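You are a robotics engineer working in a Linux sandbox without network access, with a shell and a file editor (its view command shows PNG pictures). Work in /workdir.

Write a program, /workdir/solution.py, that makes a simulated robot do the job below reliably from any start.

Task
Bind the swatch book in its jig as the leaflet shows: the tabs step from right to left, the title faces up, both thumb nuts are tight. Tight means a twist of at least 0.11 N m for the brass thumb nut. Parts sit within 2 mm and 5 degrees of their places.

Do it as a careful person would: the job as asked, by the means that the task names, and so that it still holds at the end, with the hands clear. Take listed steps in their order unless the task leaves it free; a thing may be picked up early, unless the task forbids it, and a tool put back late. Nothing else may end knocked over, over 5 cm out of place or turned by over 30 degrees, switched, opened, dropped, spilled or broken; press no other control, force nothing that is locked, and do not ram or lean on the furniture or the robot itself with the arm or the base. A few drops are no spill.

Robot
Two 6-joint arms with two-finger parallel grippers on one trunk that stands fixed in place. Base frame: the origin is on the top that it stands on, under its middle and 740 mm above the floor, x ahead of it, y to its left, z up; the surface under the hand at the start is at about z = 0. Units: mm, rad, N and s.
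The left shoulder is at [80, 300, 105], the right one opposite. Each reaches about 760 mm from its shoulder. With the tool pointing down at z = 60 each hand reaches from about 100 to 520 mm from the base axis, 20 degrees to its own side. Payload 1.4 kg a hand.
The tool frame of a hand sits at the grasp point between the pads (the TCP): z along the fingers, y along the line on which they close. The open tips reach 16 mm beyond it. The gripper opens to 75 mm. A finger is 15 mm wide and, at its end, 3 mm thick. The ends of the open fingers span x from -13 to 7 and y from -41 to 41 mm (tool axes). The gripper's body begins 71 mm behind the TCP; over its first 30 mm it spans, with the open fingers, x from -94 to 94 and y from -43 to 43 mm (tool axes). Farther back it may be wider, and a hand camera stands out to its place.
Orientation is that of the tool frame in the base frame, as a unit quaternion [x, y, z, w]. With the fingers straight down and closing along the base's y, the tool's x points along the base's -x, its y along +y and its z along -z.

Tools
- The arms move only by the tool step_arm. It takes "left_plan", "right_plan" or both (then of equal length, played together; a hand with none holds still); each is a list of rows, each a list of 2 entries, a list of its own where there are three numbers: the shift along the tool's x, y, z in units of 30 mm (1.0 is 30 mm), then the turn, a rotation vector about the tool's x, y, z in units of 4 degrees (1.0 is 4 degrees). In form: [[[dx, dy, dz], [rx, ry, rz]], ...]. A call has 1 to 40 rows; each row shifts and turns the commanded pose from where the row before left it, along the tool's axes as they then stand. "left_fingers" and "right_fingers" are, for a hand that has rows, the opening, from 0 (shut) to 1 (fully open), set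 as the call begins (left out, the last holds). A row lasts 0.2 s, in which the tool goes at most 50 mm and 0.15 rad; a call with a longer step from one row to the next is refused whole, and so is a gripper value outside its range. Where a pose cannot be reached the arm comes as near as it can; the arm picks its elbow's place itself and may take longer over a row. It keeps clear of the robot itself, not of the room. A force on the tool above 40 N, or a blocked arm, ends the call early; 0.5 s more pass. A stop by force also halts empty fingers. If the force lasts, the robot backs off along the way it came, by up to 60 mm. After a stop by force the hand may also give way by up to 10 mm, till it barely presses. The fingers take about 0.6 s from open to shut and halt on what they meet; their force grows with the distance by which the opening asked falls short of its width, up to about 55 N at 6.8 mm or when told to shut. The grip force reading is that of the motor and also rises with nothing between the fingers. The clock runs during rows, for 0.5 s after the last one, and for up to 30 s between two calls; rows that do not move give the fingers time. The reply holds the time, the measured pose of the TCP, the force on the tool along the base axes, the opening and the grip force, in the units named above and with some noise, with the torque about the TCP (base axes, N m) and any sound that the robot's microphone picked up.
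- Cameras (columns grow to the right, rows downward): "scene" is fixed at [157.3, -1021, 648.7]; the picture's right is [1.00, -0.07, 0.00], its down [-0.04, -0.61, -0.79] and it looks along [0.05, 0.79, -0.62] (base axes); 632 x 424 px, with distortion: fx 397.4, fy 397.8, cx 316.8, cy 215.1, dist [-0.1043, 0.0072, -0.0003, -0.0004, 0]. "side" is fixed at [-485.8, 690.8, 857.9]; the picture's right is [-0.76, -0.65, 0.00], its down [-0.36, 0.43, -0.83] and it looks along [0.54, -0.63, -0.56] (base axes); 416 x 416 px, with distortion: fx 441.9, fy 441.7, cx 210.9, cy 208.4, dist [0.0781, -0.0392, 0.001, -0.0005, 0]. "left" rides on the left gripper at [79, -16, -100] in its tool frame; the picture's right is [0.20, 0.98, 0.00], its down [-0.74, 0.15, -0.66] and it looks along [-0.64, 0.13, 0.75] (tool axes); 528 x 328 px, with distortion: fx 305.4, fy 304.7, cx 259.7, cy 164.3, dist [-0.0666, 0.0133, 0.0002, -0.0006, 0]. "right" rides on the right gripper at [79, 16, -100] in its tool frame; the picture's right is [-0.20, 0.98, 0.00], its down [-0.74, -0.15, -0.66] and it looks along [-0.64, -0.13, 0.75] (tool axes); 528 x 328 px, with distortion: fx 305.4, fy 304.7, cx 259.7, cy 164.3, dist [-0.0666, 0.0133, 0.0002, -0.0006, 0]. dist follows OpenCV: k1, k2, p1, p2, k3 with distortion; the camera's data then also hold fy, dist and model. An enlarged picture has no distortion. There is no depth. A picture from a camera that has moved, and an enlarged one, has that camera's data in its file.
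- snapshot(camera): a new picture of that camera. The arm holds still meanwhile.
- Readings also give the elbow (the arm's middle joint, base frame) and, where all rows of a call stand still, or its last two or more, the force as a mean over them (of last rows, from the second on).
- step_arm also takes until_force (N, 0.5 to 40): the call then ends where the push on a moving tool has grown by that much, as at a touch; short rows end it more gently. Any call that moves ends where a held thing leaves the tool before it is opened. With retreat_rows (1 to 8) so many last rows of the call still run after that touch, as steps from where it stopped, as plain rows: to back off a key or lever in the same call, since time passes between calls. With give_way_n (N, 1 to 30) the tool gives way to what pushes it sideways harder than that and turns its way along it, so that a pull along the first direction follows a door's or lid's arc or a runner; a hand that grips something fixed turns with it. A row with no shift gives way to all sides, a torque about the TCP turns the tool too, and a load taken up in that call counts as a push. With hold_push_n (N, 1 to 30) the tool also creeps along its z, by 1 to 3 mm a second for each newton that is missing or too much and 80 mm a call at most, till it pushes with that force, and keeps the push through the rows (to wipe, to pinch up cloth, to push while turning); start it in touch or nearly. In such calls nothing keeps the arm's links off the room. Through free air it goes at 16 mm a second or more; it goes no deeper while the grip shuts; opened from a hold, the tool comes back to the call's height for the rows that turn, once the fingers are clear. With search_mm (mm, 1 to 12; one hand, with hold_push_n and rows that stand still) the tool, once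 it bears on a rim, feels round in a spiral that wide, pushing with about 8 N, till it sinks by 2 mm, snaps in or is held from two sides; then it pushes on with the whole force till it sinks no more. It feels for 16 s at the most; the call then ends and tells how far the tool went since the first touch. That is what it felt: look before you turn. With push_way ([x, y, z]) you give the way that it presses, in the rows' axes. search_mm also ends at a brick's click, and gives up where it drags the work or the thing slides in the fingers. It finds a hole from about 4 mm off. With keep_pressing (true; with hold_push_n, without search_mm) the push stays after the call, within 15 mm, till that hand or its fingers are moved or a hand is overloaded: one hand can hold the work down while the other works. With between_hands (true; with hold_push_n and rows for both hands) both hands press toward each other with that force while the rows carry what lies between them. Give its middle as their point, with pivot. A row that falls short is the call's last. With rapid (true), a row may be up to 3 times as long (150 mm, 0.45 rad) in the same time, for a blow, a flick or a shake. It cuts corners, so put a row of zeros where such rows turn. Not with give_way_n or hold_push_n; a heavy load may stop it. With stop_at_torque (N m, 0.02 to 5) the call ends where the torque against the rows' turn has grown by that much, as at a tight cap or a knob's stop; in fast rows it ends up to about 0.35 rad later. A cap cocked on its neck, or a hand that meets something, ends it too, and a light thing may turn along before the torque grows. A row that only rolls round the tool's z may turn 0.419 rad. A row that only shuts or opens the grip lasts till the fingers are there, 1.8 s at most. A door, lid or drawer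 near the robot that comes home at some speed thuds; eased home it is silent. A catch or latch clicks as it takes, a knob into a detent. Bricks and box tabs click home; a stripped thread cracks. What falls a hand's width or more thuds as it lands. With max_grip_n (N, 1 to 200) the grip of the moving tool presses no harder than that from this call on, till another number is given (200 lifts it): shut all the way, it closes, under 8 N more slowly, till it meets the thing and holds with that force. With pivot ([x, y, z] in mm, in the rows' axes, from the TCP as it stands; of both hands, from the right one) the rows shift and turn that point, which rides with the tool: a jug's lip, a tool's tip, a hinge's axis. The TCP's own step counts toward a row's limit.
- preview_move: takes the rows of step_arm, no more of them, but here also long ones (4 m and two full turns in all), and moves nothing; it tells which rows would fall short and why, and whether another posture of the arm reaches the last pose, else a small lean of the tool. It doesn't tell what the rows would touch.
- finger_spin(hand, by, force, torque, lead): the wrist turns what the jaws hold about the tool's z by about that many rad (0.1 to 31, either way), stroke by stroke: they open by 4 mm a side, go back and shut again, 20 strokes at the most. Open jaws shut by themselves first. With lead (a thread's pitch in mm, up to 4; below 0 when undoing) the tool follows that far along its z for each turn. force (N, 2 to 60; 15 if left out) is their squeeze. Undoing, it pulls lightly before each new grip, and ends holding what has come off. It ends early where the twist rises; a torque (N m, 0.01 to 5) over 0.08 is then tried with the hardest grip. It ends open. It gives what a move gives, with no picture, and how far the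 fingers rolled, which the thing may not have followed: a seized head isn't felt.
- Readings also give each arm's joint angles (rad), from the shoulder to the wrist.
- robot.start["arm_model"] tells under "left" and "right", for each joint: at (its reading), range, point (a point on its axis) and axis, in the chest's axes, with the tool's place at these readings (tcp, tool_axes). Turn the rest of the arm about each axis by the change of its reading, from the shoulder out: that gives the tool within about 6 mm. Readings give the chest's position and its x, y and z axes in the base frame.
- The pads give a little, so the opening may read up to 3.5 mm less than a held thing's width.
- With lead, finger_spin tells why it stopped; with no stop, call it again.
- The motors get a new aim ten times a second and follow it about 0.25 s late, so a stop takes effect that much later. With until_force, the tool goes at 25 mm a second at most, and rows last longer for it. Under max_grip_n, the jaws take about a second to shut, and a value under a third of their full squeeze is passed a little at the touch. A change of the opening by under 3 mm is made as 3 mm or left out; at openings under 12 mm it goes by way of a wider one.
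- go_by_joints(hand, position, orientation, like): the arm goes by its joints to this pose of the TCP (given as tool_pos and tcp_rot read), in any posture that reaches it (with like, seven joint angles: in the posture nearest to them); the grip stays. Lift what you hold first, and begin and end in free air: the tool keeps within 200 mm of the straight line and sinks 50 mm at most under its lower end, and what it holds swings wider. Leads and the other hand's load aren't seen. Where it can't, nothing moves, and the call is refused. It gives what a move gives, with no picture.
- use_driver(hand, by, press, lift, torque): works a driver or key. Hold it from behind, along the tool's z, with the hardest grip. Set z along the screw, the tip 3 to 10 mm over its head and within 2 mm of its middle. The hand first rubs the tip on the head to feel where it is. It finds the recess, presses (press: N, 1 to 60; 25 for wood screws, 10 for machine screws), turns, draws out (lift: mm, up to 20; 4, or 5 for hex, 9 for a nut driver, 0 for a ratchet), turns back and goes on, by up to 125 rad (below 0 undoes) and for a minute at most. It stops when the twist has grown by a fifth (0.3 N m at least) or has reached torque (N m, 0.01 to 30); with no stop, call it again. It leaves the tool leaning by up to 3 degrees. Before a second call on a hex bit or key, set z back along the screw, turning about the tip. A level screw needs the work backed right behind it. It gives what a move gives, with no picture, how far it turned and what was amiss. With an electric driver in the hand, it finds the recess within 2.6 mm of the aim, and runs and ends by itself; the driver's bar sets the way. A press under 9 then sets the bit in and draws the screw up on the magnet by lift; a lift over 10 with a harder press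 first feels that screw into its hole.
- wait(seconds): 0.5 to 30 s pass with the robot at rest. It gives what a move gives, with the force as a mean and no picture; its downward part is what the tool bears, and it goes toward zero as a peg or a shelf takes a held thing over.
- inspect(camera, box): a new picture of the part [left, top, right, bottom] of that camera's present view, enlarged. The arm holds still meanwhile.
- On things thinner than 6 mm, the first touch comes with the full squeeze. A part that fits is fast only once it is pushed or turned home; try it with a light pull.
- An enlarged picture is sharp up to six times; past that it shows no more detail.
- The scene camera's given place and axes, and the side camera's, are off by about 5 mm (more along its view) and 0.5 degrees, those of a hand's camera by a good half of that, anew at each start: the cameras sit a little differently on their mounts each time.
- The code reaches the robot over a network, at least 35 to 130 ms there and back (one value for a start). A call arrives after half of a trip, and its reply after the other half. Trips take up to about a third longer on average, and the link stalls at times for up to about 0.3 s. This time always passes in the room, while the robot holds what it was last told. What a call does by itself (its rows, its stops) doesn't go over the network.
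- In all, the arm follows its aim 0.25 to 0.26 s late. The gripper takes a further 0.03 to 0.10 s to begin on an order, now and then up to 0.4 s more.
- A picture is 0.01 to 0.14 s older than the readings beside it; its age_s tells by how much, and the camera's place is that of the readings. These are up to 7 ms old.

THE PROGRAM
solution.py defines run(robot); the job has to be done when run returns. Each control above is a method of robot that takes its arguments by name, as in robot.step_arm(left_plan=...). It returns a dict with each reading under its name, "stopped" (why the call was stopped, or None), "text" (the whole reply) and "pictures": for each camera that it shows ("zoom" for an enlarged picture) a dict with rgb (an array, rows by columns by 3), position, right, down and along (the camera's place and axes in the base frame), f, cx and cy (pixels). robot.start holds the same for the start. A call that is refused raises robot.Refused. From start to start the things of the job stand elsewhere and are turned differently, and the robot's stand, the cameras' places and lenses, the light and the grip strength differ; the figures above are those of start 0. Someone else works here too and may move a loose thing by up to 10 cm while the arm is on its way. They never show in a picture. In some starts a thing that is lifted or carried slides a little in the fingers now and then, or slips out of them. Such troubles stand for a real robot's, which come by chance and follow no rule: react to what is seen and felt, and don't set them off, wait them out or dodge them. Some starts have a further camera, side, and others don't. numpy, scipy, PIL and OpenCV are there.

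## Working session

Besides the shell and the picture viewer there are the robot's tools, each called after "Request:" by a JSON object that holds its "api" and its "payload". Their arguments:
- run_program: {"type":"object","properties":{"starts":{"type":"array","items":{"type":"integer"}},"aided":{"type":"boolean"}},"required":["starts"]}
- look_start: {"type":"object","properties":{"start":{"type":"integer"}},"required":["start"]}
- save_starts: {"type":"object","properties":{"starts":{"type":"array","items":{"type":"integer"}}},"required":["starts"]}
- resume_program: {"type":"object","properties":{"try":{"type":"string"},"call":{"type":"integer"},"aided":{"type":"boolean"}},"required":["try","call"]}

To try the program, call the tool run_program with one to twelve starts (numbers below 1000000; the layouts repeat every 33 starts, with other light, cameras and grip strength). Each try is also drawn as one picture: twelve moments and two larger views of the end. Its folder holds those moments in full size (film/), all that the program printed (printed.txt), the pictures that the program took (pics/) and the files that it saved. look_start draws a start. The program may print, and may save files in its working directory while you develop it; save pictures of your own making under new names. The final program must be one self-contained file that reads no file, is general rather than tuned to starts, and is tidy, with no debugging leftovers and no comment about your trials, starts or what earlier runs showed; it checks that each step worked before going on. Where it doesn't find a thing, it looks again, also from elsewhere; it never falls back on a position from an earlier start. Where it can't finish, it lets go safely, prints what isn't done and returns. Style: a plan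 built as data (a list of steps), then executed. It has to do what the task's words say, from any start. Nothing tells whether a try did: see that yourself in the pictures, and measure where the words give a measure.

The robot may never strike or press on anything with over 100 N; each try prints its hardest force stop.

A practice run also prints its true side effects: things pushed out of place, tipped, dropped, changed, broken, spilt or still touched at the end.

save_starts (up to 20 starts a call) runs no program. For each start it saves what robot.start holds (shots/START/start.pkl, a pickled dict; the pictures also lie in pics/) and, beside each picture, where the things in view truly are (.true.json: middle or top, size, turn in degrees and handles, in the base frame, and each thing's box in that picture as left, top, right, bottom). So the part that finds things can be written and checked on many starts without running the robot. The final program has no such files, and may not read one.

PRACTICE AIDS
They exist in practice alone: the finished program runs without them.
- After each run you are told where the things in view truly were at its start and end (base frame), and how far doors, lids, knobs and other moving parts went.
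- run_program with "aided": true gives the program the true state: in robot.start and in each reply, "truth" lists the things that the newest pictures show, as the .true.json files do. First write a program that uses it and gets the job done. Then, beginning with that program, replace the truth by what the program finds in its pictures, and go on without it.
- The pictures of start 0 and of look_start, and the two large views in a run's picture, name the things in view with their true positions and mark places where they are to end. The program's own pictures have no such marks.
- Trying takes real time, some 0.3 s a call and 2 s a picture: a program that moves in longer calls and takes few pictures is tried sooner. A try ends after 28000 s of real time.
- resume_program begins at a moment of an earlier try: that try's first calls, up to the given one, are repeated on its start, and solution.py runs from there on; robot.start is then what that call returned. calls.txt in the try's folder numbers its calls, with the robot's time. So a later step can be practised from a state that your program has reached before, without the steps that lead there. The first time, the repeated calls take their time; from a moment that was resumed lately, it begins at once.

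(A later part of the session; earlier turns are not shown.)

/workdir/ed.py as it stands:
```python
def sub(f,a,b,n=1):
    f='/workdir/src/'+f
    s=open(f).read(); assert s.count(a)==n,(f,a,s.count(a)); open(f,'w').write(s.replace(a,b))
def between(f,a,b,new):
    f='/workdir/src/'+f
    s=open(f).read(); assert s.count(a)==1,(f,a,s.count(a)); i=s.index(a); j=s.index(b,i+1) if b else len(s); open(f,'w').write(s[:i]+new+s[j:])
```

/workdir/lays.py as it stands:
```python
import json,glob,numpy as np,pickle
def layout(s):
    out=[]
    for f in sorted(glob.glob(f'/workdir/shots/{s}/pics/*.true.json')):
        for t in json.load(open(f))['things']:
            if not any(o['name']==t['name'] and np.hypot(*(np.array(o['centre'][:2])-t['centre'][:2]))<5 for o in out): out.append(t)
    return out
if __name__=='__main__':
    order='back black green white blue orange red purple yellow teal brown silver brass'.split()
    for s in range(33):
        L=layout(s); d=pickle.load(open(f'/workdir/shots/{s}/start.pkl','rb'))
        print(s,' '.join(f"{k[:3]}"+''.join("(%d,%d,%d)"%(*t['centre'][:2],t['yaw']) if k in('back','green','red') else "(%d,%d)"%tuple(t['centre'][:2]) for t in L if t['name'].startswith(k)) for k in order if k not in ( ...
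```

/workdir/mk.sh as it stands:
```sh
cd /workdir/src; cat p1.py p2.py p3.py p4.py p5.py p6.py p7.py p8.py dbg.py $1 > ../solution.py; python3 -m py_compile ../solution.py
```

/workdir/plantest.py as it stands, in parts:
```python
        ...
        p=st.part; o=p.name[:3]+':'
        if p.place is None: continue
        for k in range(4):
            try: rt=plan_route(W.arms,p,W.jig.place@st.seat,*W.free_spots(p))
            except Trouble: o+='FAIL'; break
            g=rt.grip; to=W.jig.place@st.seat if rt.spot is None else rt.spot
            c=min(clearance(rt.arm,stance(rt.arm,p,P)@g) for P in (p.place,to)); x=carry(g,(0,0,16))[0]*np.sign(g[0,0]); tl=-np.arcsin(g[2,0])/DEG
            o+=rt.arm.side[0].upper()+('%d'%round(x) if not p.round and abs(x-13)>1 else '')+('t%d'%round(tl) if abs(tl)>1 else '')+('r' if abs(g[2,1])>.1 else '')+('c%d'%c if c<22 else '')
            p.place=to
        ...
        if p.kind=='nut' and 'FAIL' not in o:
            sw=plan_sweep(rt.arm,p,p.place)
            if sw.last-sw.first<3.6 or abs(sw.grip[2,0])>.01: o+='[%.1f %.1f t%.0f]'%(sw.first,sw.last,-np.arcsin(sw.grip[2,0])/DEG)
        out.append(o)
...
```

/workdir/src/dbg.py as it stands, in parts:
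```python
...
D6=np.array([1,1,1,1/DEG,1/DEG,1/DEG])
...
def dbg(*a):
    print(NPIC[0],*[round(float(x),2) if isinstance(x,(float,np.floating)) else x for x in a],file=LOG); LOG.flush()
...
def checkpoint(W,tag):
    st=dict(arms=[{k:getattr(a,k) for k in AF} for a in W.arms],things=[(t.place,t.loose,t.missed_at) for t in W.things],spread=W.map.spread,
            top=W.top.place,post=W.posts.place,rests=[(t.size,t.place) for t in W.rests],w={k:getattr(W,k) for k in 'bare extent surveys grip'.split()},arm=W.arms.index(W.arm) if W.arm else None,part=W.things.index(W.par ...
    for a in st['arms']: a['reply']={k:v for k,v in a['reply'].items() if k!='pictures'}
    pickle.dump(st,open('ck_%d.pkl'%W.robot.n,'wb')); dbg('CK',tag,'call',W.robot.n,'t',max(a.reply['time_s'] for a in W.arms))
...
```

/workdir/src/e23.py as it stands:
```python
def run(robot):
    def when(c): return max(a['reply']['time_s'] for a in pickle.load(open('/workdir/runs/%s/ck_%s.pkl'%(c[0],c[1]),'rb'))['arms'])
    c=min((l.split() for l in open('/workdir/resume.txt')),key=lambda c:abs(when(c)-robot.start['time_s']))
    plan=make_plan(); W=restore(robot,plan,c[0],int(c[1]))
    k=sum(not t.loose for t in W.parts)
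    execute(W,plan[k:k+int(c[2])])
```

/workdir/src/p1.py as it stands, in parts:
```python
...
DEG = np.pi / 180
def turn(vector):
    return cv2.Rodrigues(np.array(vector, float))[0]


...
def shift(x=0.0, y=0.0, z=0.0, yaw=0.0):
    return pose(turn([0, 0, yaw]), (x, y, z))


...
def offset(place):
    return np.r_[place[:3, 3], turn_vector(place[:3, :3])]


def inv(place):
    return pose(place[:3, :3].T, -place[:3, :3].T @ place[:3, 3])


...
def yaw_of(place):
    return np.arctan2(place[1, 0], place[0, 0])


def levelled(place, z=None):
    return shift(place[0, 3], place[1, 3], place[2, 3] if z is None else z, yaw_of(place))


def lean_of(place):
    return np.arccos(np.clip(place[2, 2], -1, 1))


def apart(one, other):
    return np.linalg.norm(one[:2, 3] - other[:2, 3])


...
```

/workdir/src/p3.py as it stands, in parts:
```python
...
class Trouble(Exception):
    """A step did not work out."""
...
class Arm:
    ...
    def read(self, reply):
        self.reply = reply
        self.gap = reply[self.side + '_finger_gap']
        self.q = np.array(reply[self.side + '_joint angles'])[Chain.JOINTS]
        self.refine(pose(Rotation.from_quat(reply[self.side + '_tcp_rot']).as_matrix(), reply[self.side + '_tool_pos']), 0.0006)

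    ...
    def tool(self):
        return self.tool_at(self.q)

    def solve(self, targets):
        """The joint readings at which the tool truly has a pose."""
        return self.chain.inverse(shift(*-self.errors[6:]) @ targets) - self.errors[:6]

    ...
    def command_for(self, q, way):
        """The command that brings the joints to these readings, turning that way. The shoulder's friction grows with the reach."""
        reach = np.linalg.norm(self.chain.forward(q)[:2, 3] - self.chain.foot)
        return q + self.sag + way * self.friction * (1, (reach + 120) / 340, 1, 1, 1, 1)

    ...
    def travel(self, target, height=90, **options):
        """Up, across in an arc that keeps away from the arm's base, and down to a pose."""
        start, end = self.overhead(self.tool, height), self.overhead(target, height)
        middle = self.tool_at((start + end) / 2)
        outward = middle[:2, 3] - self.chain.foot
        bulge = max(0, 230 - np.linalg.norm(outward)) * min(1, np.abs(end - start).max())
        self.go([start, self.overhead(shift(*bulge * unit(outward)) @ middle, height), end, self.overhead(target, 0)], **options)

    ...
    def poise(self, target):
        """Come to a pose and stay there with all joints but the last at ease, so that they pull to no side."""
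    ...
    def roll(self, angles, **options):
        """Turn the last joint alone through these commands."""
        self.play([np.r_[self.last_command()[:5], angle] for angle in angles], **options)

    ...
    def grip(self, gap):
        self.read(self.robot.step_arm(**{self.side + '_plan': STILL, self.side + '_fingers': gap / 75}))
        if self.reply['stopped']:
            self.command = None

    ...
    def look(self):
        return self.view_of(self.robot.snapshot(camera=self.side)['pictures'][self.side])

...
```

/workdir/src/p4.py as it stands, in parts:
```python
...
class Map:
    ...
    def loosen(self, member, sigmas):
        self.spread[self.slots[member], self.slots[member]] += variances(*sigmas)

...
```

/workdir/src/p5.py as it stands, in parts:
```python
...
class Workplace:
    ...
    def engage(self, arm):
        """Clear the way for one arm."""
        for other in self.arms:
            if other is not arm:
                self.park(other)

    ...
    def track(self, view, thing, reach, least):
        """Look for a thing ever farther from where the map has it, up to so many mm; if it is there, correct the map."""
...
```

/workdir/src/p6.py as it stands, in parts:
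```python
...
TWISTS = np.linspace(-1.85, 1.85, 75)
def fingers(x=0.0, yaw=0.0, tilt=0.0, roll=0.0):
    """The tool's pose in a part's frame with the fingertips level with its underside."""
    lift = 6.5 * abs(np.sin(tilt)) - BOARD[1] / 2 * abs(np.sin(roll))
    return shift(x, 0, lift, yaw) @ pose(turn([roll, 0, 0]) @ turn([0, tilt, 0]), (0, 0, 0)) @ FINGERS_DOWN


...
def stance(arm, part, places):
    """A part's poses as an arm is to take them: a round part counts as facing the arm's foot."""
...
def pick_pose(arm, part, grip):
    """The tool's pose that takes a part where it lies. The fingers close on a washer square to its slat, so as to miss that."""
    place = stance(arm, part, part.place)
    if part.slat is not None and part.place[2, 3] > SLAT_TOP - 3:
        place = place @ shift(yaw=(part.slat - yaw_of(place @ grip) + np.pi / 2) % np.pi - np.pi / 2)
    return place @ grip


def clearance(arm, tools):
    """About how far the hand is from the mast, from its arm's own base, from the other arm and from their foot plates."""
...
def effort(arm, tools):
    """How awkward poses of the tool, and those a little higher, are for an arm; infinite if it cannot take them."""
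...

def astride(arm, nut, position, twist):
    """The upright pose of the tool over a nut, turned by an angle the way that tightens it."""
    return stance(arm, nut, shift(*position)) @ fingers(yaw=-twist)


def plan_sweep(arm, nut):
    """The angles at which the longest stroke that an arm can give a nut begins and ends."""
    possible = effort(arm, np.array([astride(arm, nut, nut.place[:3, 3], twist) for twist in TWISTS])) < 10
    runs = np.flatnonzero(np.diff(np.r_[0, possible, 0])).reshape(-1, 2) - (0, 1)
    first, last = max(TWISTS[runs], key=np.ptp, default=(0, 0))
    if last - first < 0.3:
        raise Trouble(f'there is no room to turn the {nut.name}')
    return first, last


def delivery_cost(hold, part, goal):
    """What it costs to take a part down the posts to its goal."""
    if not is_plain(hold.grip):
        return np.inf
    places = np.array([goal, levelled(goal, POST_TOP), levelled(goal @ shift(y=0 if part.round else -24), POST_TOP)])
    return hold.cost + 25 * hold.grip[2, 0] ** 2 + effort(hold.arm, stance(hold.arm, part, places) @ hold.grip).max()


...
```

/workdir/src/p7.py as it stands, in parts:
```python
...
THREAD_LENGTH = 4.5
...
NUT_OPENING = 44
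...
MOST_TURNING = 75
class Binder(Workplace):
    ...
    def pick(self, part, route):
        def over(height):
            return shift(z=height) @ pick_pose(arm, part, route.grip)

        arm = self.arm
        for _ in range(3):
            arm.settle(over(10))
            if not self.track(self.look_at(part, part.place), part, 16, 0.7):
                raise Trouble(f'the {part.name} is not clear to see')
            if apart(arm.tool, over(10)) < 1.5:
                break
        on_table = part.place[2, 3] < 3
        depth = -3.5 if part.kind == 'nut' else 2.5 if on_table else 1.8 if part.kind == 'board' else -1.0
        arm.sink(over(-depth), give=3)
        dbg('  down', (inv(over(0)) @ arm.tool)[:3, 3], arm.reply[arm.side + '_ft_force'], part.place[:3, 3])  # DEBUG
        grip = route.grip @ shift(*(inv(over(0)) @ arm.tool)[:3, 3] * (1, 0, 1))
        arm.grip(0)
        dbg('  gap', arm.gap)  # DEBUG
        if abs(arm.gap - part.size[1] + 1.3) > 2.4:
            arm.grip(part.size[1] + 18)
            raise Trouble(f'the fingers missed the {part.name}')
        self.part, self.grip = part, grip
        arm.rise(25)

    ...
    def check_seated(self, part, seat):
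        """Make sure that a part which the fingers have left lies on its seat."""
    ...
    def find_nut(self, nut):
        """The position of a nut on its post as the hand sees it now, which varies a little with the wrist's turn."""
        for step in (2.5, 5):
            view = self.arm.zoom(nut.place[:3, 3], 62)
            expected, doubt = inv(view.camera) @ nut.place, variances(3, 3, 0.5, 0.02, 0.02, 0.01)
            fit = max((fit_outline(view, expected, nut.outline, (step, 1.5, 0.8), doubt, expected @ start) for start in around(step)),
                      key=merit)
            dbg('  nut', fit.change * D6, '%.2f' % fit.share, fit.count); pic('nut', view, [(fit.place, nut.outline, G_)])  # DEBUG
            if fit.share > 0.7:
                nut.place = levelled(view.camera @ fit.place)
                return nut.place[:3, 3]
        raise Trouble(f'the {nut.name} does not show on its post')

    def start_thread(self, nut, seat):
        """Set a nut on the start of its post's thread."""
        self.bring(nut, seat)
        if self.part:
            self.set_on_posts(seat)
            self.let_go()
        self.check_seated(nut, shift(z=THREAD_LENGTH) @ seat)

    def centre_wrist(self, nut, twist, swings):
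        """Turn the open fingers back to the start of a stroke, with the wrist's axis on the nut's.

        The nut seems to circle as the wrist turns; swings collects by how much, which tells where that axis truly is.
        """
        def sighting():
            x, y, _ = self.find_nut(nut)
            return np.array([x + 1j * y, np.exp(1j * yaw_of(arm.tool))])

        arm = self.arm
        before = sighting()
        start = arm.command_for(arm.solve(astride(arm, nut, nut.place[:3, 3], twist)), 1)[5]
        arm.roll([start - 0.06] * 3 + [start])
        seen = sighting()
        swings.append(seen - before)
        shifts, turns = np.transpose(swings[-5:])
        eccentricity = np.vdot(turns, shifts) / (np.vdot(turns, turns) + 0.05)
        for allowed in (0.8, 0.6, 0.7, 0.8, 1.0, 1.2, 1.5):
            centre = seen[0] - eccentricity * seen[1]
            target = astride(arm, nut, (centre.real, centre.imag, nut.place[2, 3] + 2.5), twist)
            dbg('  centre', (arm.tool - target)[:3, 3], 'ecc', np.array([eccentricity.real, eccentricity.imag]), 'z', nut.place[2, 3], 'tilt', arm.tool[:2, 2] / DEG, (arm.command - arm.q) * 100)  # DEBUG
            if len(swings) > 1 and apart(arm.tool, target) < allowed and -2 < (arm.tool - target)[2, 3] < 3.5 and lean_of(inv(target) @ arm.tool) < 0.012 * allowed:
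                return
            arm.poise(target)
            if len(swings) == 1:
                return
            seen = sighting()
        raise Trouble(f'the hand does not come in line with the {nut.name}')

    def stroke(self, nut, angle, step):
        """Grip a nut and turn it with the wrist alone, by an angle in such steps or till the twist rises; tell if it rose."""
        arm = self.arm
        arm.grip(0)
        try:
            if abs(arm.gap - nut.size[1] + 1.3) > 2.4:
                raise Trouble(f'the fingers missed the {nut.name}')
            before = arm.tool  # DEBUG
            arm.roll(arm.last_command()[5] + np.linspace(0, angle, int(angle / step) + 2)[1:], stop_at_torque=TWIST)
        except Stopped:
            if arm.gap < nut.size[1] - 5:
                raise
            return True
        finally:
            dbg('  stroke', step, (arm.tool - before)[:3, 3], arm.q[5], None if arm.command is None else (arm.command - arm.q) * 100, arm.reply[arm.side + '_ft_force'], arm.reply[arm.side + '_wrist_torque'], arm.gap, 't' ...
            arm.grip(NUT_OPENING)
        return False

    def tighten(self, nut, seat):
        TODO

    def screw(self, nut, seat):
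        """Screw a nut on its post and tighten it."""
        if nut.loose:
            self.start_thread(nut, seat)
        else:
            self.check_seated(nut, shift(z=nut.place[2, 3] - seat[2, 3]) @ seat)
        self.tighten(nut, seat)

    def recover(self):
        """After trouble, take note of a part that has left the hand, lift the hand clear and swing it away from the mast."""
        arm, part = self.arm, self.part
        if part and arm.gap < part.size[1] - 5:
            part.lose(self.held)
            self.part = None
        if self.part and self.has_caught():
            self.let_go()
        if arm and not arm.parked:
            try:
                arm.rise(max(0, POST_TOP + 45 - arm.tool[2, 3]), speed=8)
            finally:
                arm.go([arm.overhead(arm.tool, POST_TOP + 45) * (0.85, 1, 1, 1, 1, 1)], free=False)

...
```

```bash
cd /workdir && cat > fix3.py <<'EOF'
from ed import *
between('p7.py','    def centre_wrist(self','    def stroke(','''    def swing_back(self, nut, twist):
        """Turn the open fingers back to the start of a stroke, so that the wrist is taut the way it will turn."""
        arm = self.arm
        start = arm.command_for(arm.solve(astride(arm, nut, 0, twist)), 1)[5]
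        arm.roll([start - 0.06] * 3 + [start])

    def centre_wrist(self, nut, twist, swings):
        """Swing back, and bring the wrist's axis on the nut's.

        The nut seems to circle as the wrist turns; swings collects by how much, which tells where that axis truly is.
        """
        def sighting():
            self.find_nut(nut)
            return np.array([nut.place[0, 3] + 1j * nut.place[1, 3], np.exp(1j * yaw_of(arm.tool))])

        arm = self.arm
        before = sighting()
        self.swing_back(nut, twist)
        swings.append(sighting() - before)
        shifts, turns = np.transpose(swings[-5:])
        circling = np.vdot(turns, shifts) / (np.vdot(turns, turns) + 0.05) * np.exp(1j * yaw_of(arm.tool))
        for allowed in (0.8, 0.6, 0.7, 0.8, 1.0, 1.2, 1.5):
            target = shift(-circling.real, -circling.imag) @ astride(arm, nut, 2.5, twist)
            dbg('  centre', (arm.tool - target)[:3, 3], 'ecc', np.array([circling.real, circling.imag]), 'z', nut.place[2, 3], 'tilt', arm.tool[:2, 2] / DEG, (arm.command - arm.q) * 100)  # DEBUG
            if apart(arm.tool, target) < allowed and -2 < (arm.tool - target)[2, 3] < 3.5 and lean_of(inv(target) @ arm.tool) < allowed * DEG:
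                return
            arm.poise(target)
            self.find_nut(nut)
        raise Trouble(f'the hand does not come in line with the {nut.name}')

''')
between('p7.py','    def tighten(self','    def recover(','''    def tighten(self, nut, first, last):
        """Run a nut down stroke by stroke, till it resists, and resists a second, gentle try as well."""
        arm = self.arm
        arm.travel(astride(arm, nut, 25, last), gap=NUT_OPENING)
        self.find_nut(nut)
        arm.poise(astride(arm, nut, 2.5, last))
        swings, resisted, unseen = [], 0, np.inf
        for _ in range(int(MOST_TURNING / (last - first))):
            if resisted or unseen > 2.5:
                self.centre_wrist(nut, first, swings)
                unseen = 0
            else:
                self.swing_back(nut, first)
            angle, step = (min(0.9, last - first), 0.04) if resisted else (last - first, 0.12)
            resisted = resisted + 1 if self.stroke(nut, angle, step) else 0
            unseen += angle
            if resisted == 2:
                return
        raise Trouble(f'the {nut.name} does not come tight')

    def check_nut(self, nut, seat, twist):
        """From above, make sure that the book lies in the jig and a nut is on its post."""
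        self.engage(self.arm)
        self.arm.travel(astride(self.arm, nut, 30, twist), gap=NUT_OPENING)
        self.map.loosen(self.arm, [0.004] * 6 + [2, 2, 2])
        if not self.track(self.arm.look(), self.top, 16, 0.6):
            raise Trouble('the book does not show in its jig')
        self.check_seated(nut, levelled(seat, nut.place[2, 3]))

    def screw(self, nut, seat):
        """Screw a nut on its post and tighten it."""
        fresh = nut.loose
        if fresh:
            self.start_thread(nut, seat)
        first, last = plan_sweep(self.arm, nut)
        if not fresh:
            self.check_nut(nut, seat, np.clip(0, first, last))
        dbg('sweep', first, last); checkpoint(self, 'set')  # DEBUG
        self.tighten(nut, first, last)
        self.check_nut(nut, seat, np.clip(0, first, last))
        dbg('  nut height', nut.place[2, 3])  # DEBUG
        if nut.place[2, 3] > seat[2, 3] + 0.65 * THREAD_LENGTH:
            raise Trouble(f'the {nut.name} sticks above its washer')

''')
sub('p7.py','''        """The position of a nut on its post as the hand sees it now, which varies a little with the wrist's turn."""''','''        """Place a nut on its post as the hand sees it now, which varies a little with the wrist's turn."""''')
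sub('p7.py','                return nut.place[:3, 3]\n','                return\n')
between('p6.py','def astride(','def plan_sweep','''def astride(arm, nut, height, twist):
    """The upright pose of the tool with the fingertips that high over a nut's underside, turned the way that tightens it."""
    return stance(arm, nut, nut.place) @ shift(z=height) @ fingers(yaw=-twist)


''')
sub('p6.py','astride(arm, nut, nut.place[:3, 3], twist)','astride(arm, nut, 0, twist)')
sub('p7.py','''            before = arm.tool  # DEBUG
''','')
sub('p7.py','''        arm.grip(0)
        try:
''','''        before = arm.tool  # DEBUG
        arm.grip(0)
        try:
''')
s=open('/workdir/plantest.py').read()
s=s.replace("""sw=plan_sweep(rt.arm,p,p.place)
            if sw.last-sw.first<3.6 or abs(sw.grip[2,0])>.01: o+='[%.1f %.1f t%.0f]'%(sw.first,sw.last,-np.arcsin(sw.grip[2,0])/DEG)""","""p.place=shift(z=4.5)@p.place
            try: sw=plan_sweep(rt.arm,p)
            except Trouble: sw=(0,0)
            if sw[1]-sw[0]<3.6: o+='[%.2f %.2f]'%sw""")
s=s.replace("        if p.place is None: continue\n","        if p.place is None: continue\n        if p.kind=='washer': p.slat=yaw_of(min(rests,key=lambda r:apart(r,p.place)))+np.pi/2\n        if not p.round and os.environ.get('R'): p.place=W.jig.place@st.seat; continue\n")
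s=s.replace("c=min(clearance(rt.arm,stance(rt.arm,p,P)@g) for P in (p.place,to))","c=min(clearance(rt.arm,T) for T in (pick_pose(rt.arm,p,g),stance(rt.arm,p,to)@g))")
s=s.replace("+('r' if abs","+('y%d'%round(yaw_of(g)/DEG) if p.round and abs(yaw_of(g))>.1 else '')+('r' if abs")
open('/workdir/plantest.py','w').write(s)
EOF
python3 fix3.py; sh mk.sh e0.py; ls shots | tr '\n' ' '; (R=1 python3 plantest.py $(seq 0 16) > /tmp/a.txt 2>&1 &  sleep 1; R=1 python3 plantest.py $(seq 17 32) > /tmp/b.txt 2>&1; wait); cat /tmp/a.txt /tmp/b.txt
```

```text
0 1 10 11 12 13 14 15 16 17 18 19 2 20 21 22 23 24 25 26 27 28 29 3 30 31 32 4 5 6 7 8 9 0 -220 fir:R sec:R fir:Rt16 sec:Rt8 2s
1 -20 fir:R sec:R fir:Rt8 sec:R 2s
2 -20 fir:L sec:R fir:Rt8 sec:R 2s
3 30 fir:L sec:R fir:L sec:R 1s
4 -220 fir:R sec:Rt8 fir:Rt8 sec:R 2s
5 -220 fir:R sec:R fir:R sec:R 2s
6 -220 fir:R sec:R fir:R sec:R 2s
7 -220 fir:R sec:R fir:R sec:Rt8 2s
8 -220 fir:R sec:R fir:R sec:R 2s
9 -70 fir:Lt8 sec:R fir:R sec:R 2s
10 -220 fir:R sec:R fir:R sec:R 1s
11 -120 fir:Lt8 sec:R fir:Lt16[-1.85 -1.30] sec:R 1s
12 30 fir:L sec:R fir:L sec:Rt8 1s
13 -20 fir:L sec:R fir:R sec:R 1s
14 -220 fir:R sec:R fir:R sec:R 1s
15 -170 fir:R sec:R fir:R sec:R 1s
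16 -220 fir:Rt8 sec:R fir:R sec:R 1s
17 -220 fir:R sec:R fir:R sec:R 1s
18 -220 fir:R sec:R fir:R sec:R 1s
19 -220 fir:R sec:R fir:R sec:R 1s
20 -181 fir:R sec:FAIL fir:R sec:Rt8 1s
21 -20 fir:L sec:R fir:R sec:Rt8 1s
22 -220 fir:R sec:R fir:R sec:R 2s
23 -220 fir:R sec:R fir:R sec:R 2s
24 30 fir:L sec:R fir:Lt8 sec:R 1s
25 -220 fir:Rt8 sec:R fir:R sec:R 1s
26 -220 fir:Rt8 sec:R fir:Rt8 sec:R 1s
27 30 fir:L sec:R fir:Lt24 sec:Lt24 1s
28 -20 fir:L sec:R fir:Lt8 sec:Rt8 2s
29 -120 fir:Lt8 sec:R fir:Rt16 sec:R 2s
30 -220 fir:Rt8 sec:R fir:R sec:R 2s
31 -220 fir:Ry43 sec:Ry-43 fir:Ry-43 sec:Ry-43[0.30 1.20] 1s
32 -220 fir:R sec:R fir:R sec:R 1s
```

```bash
cd /workdir && cat > t20.py <<'EOF'
import sys; sys.argv=['',20]
src=open('/workdir/plantest.py').read().split("    out=[];t0")[0]
exec(src)
for p in W.parts: print(p.name,offset(p.place)*D6)
p=W.parts[11]; p.slat=yaw_of(min(rests,key=lambda r:apart(r,p.place)))+np.pi/2; print(p.slat/DEG)
A=W.arms[0]
print('stance',yaw_of(stance(A,p,p.place))/DEG)
for A in W.arms:
  for yaw in range(-180,180,15):
    T=np.array([shift(*p.place[:3,3],yaw*DEG)@fingers(tilt=t*DEG) for t in (-16,-8,0,8,16,24,33,43)])
    if np.isfinite(effort(A,T)).any() or A.side=='right': print(A.side,yaw,effort(A,T),clearance(A,T).round(),A.solve(T[2]))
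EOF
python3 t20.py
```

```text
black board [ 527. -463.   12.   -0.   -0. -129.]
purple board [ 165.   20.   12.   -0.   -0. -139.]
blue board [ 591. -278.   12.    0.    0.   50.]
teal board [308. 129.  12.   0.   0.  42.]
green board [ 463. -406.   12.   -0.   -0. -131.]
yellow board [ 108.   84.   12.   -0.   -0. -137.]
orange board [ 655. -335.   12.    0.    0.   47.]
red board [229. -54.  12.   0.   0.  39.]
white board [ 601. -527.   12.    0.    0.   48.]
front cover [248. 198.  12.   0.   0.  39.]
first washer [323.  36.  12.   0.   0. -49.]
second washer [ 683. -426.   12.    0.    0.  -41.]
first nut [443. -98.   0.   0.   0. -34.]
second nut [ 495. -199.    0.   -0.   -0.  -99.]
-38.99999999999999
stance 168.57336846973155
right -180 [ inf  inf  inf  inf  inf  inf  inf 1.25] [501. 484. 468. 454. 442. 432. 424. 419.] [-0.19   nan   nan   nan  1.57 -0.19]
right -165 [inf inf inf inf inf inf inf inf] [501. 485. 471. 458. 448. 439. 432. 428.] [-0.17   nan   nan   nan  1.57 -0.43]
right -150 [inf inf inf inf inf inf inf inf] [506. 493. 481. 471. 463. 457. 450. 443.] [-0.16   nan   nan   nan  1.57 -0.68]
right -135 [inf inf inf inf inf inf inf inf] [514. 505. 497. 491. 486. 481. 474. 468.] [-0.14   nan   nan   nan  1.57 -0.93]
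right -120 [inf inf inf inf inf inf inf inf] [516. 512. 509. 505. 502. 499. 496. 492.] [-0.14   nan   nan   nan  1.57 -1.18]
right -105 [inf inf inf inf inf inf inf inf] [505. 504. 503. 502. 502. 502. 501. 501.] [-0.13   nan   nan   nan  1.57 -1.44]
right -90 [inf inf inf inf inf inf inf inf] [498. 500. 502. 503. 505. 506. 509. 510.] [-0.13   nan   nan   nan  1.57 -1.7 ]
right -75 [inf inf inf inf inf inf inf inf] [482. 484. 487. 491. 495. 497. 499. 501.] [-0.14   nan   nan   nan  1.57 -1.97]
right -60 [inf inf inf inf inf inf inf inf] [468. 472. 478. 484. 488. 490. 493. 497.] [-0.15   nan   nan   nan  1.57 -2.24]
right -45 [inf inf inf inf inf inf inf inf] [462. 468. 475. 483. 486. 488. 492. 498.] [-0.16   nan   nan   nan  1.57 -2.52]
right -30 [inf inf inf inf inf inf inf inf] [464. 471. 479. 488. 489. 492. 497. 504.] [-0.18   nan   nan   nan  1.57 -2.79]
right -15 [inf inf inf inf inf inf inf inf] [474. 481. 489. 495. 498. 502. 507. 514.] [-0.19   nan   nan   nan  1.57 -3.07]
right 0 [inf inf inf inf inf inf inf inf] [468. 475. 483. 491. 493. 496. 501. 508.] [-0.21   nan   nan   nan  1.57  2.93]
right 15 [inf inf inf inf inf inf inf inf] [462. 468. 476. 485. 487. 489. 494. 500.] [-0.23   nan   nan   nan  1.57  2.65]
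right 30 [inf inf inf inf inf inf inf inf] [464. 469. 476. 483. 486. 488. 492. 497.] [-0.25   nan   nan   nan  1.57  2.37]
right 45 [inf inf inf inf inf inf inf inf] [474. 478. 482. 487. 491. 493. 495. 499.] [-0.26   nan   nan   nan  1.57  2.1 ]
right 60 [inf inf inf inf inf inf inf inf] [491. 493. 495. 497. 500. 502. 504. 506.] [-0.27   nan   nan   nan  1.57  1.83]
right 75 [inf inf inf inf inf inf inf inf] [501. 502. 502. 503. 504. 505. 506. 507.] [-0.27   nan   nan   nan  1.57  1.56]
right 90 [inf inf inf inf inf inf inf inf] [510. 508. 506. 503. 501. 499. 498. 496.] [-0.27   nan   nan   nan  1.57  1.3 ]
right 105 [inf inf inf inf inf inf inf inf] [523. 518. 513. 508. 504. 499. 495. 490.] [-0.26   nan   nan   nan  1.57  1.05]
right 120 [inf inf inf inf inf inf inf inf] [532. 532. 523. 515. 509. 504. 497. 489.] [-0.25   nan   nan   nan  1.57  0.8 ]
right 135 [inf inf inf inf inf inf inf inf] [528. 514. 501. 491. 482. 474. 468. 465.] [-0.24   nan   nan   nan  1.57  0.55]
right 150 [ inf  inf  inf  inf  inf  inf  inf 1.69] [515. 499. 484. 471. 460. 451. 444. 439.] [-0.22   nan   nan   nan  1.57  0.3 ]
right 165 [ inf  inf  inf  inf  inf  inf  inf 1.11] [506. 489. 472. 458. 446. 436. 428. 423.] [-0.2    nan   nan   nan  1.57  0.06]
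```

```bash
cd /workdir && cat > fix4.py <<'EOF'
from ed import *
sub('p6.py','''        place = place @ shift(yaw=(part.slat - yaw_of(place @ grip) + np.pi / 2) % np.pi - np.pi / 2)
''','''        skew = (part.slat - yaw_of(place @ grip) + np.pi / 2) % np.pi - np.pi / 2
        place = place @ shift(yaw=skew - np.clip(skew, -0.25, 0.25))
''')
sub('p6.py','close on a washer square to its slat','close on a washer about square to its slat')
between('p6.py','def plan_sweep','def delivery_cost','''def plan_sweep(arms, nut):
    """The first of the arms that can give a nut the longest strokes, and the angles at which they begin and end."""
    sweeps = []
    for arm in arms:
        possible = effort(arm, np.array([astride(arm, nut, 0, twist) for twist in TWISTS])) < 10
        sweeps += [(end - first, arm, TWISTS[first], TWISTS[end - 1])
                   for first, end in np.flatnonzero(np.diff(np.r_[0, possible, 0])).reshape(-1, 2) if end - first > 6]
    if not sweeps:
        raise Trouble(f'there is no room to turn the {nut.name}')
    return max(sweeps, key=lambda sweep: sweep[0])[1:]


''')
between('p7.py','        fresh = nut.loose',"        dbg('sweep'",'''        if nut.loose:
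            self.start_thread(nut, seat)
        self.arm, first, last = plan_sweep([self.arm, *self.arms], nut)
        self.check_nut(nut, seat, np.clip(0, first, last))
''')
s=open('/workdir/plantest.py').read()
s=s.replace("sw=plan_sweep(rt.arm,p)","sw=plan_sweep([rt.arm]+W.arms,p); o+='' if sw[0] is rt.arm else '>'; sw=sw[1:]")
open('/workdir/plantest.py','w').write(s)
EOF
python3 fix4.py; sh mk.sh e23.py; R=1 python3 plantest.py 11 20 31; for s in 69 71 86 97 73 70; do echo $s; grep "CK first washer\|CK first nut" runs/042_start$s/log.txt | head -4; done
```

```text
11 -120 fir:Lt8 sec:R fir:Lt16> sec:R 1s
20 -181 fir:R sec:Rt43R fir:R sec:Rt8 2s
31 -220 fir:Ry43 sec:Ry-43 fir:Ry-43 sec:Ry-43[0.30 1.20] 1s
69
132 CK first washer call 588 t 1169.4
157 CK first nut call 678 t 1301.4
177 CK first nut call 749 t 1432.5
179 CK first nut call 756 t 1440.9
71
114 CK first washer call 524 t 1050.5
131 CK first nut call 596 t 1163.3
132 CK first nut call 602 t 1174.2
158 CK first nut call 704 t 1426.9
86
129 CK first washer call 560 t 1050.8
149 CK first nut call 650 t 1200.5
195 CK first nut call 821 t 1642.3
197 CK first nut call 828 t 1650.5
97
119 CK first washer call 481 t 941.0
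136 CK first nut call 547 t 1044.2
167 CK first nut call 667 t 1321.2
169 CK first nut call 674 t 1328.9
73
122 CK first washer call 540 t 1098.3
139 CK first nut call 602 t 1193.6
145 CK first nut call 621 t 1222.4
147 CK first nut call 635 t 1244.7
70
102 CK first washer call 500 t 1054.4
117 CK first nut call 567 t 1176.9
```

```bash
cd /workdir && printf '042_start69 678 2\n042_start97 481 4\n042_start86 560 4\n042_start71 596 2\n' > resume.txt
```

```text
(no output)
```

Request:
{"api": "resume_program", "payload": {"try": "042_start69", "call": 678}}

```text
start 69: the program ran to its end; ended at 2956 s after 567 calls; force stops 0; side effects: none; picture: runs/045_start69/film.png
truly, at the start (base frame, mm): black swatch board middle [236.0, -315.0, 14.0], turned -164.0 degrees; purple swatch board middle [236.0, 322.0, 14.0], turned 174.0 degrees; blue swatch board middle [393.0, -199.0, 14.0], turned 15.0 degrees; teal swatch board middle [414.0, 291.0, 14.0], turned -5.0 degrees; green swatch board middle [215.0, -232.0, 14.0], turned -166.0 degrees; yellow swatch board middle [245.0, 407.0, 14.0], turned 176.0 degrees; orange swatch board middle [414.0, -283.0, 14.0], turned 12.0 degrees; red swatch board middle [225.0, 224.0, 14.0], turned -8.0 degrees; white swatch board middle [260.0, -410.0, 14.0], turned 13.0 degrees; brown front cover middle [424.0, 382.0, 14.0], turned -8.0 degrees; silver washer middle [356.0, 217.0, 14.0], turned -96.0 degrees; silver washer middle [385.0, -373.0, 14.0], turned -76.0 degrees; brass thumb nut middle [435.0, 78.0, 6.0], turned 157.0 degrees; brass thumb nut middle [375.0, -16.0, 6.0], turned 18.0 degrees; slatted rest middle [325.0, 306.0, 6.0], turned -96.0 degrees; slatted rest middle [325.0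, -299.0, 6.0], turned -76.0 degrees
truly, at the end (base frame, mm): black swatch board middle [265.0, -21.0, 12.0], turned -90.0 degrees; purple swatch board middle [265.0, -21.0, 15.0], turned -90.0 degrees; blue swatch board middle [265.0, -20.0, 18.0], turned -91.0 degrees; teal swatch board middle [265.0, -20.0, 21.0], turned -91.0 degrees; green swatch board middle [265.0, -21.0, 24.0], turned -90.0 degrees; yellow swatch board middle [264.0, -20.0, 27.0], turned -90.0 degrees; orange swatch board middle [264.0, -20.0, 30.0], turned -90.0 degrees; red swatch board middle [265.0, -20.0, 33.0], turned -90.0 degrees; white swatch board middle [265.0, -20.0, 36.0], turned -90.0 degrees; brown front cover middle [271.0, -20.0, 39.0], turned -90.0 degrees; silver washer middle [280.0, -61.0, 42.0], turned -142.0 degrees; silver washer middle [280.0, 19.0, 42.0], turned -28.0 degrees; brass thumb nut middle [280.0, 20.0, 55.0], turned 143.0 degrees; brass thumb nut middle [375.0, -16.0, 6.0], turned 18.0 degrees; slatted rest middle [325.0, -299.0, 6.0], turned -76.0 degrees; slatted rest middle [325.0, 306.0, 6.0], turned -96.0 degrees
first nut, attempt 1: the first nut sticks above its washer
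first nut, attempt 2: the first nut sticks above its washer
first nut, attempt 3: the first nut sticks above its washer
first nut, attempt 4: the first nut sticks above its washer
first nut, attempt 5: the first nut sticks above its washer
first nut, attempt 6: the first nut sticks above its washer
first nut, attempt 7: the first nut sticks above its washer
first nut, attempt 8: the first nut sticks above its washer
first nut, attempt 9: the first nut sticks above its washer
first nut, attempt 10: the first nut sticks above its washer
Not done: first nut, second nut
```

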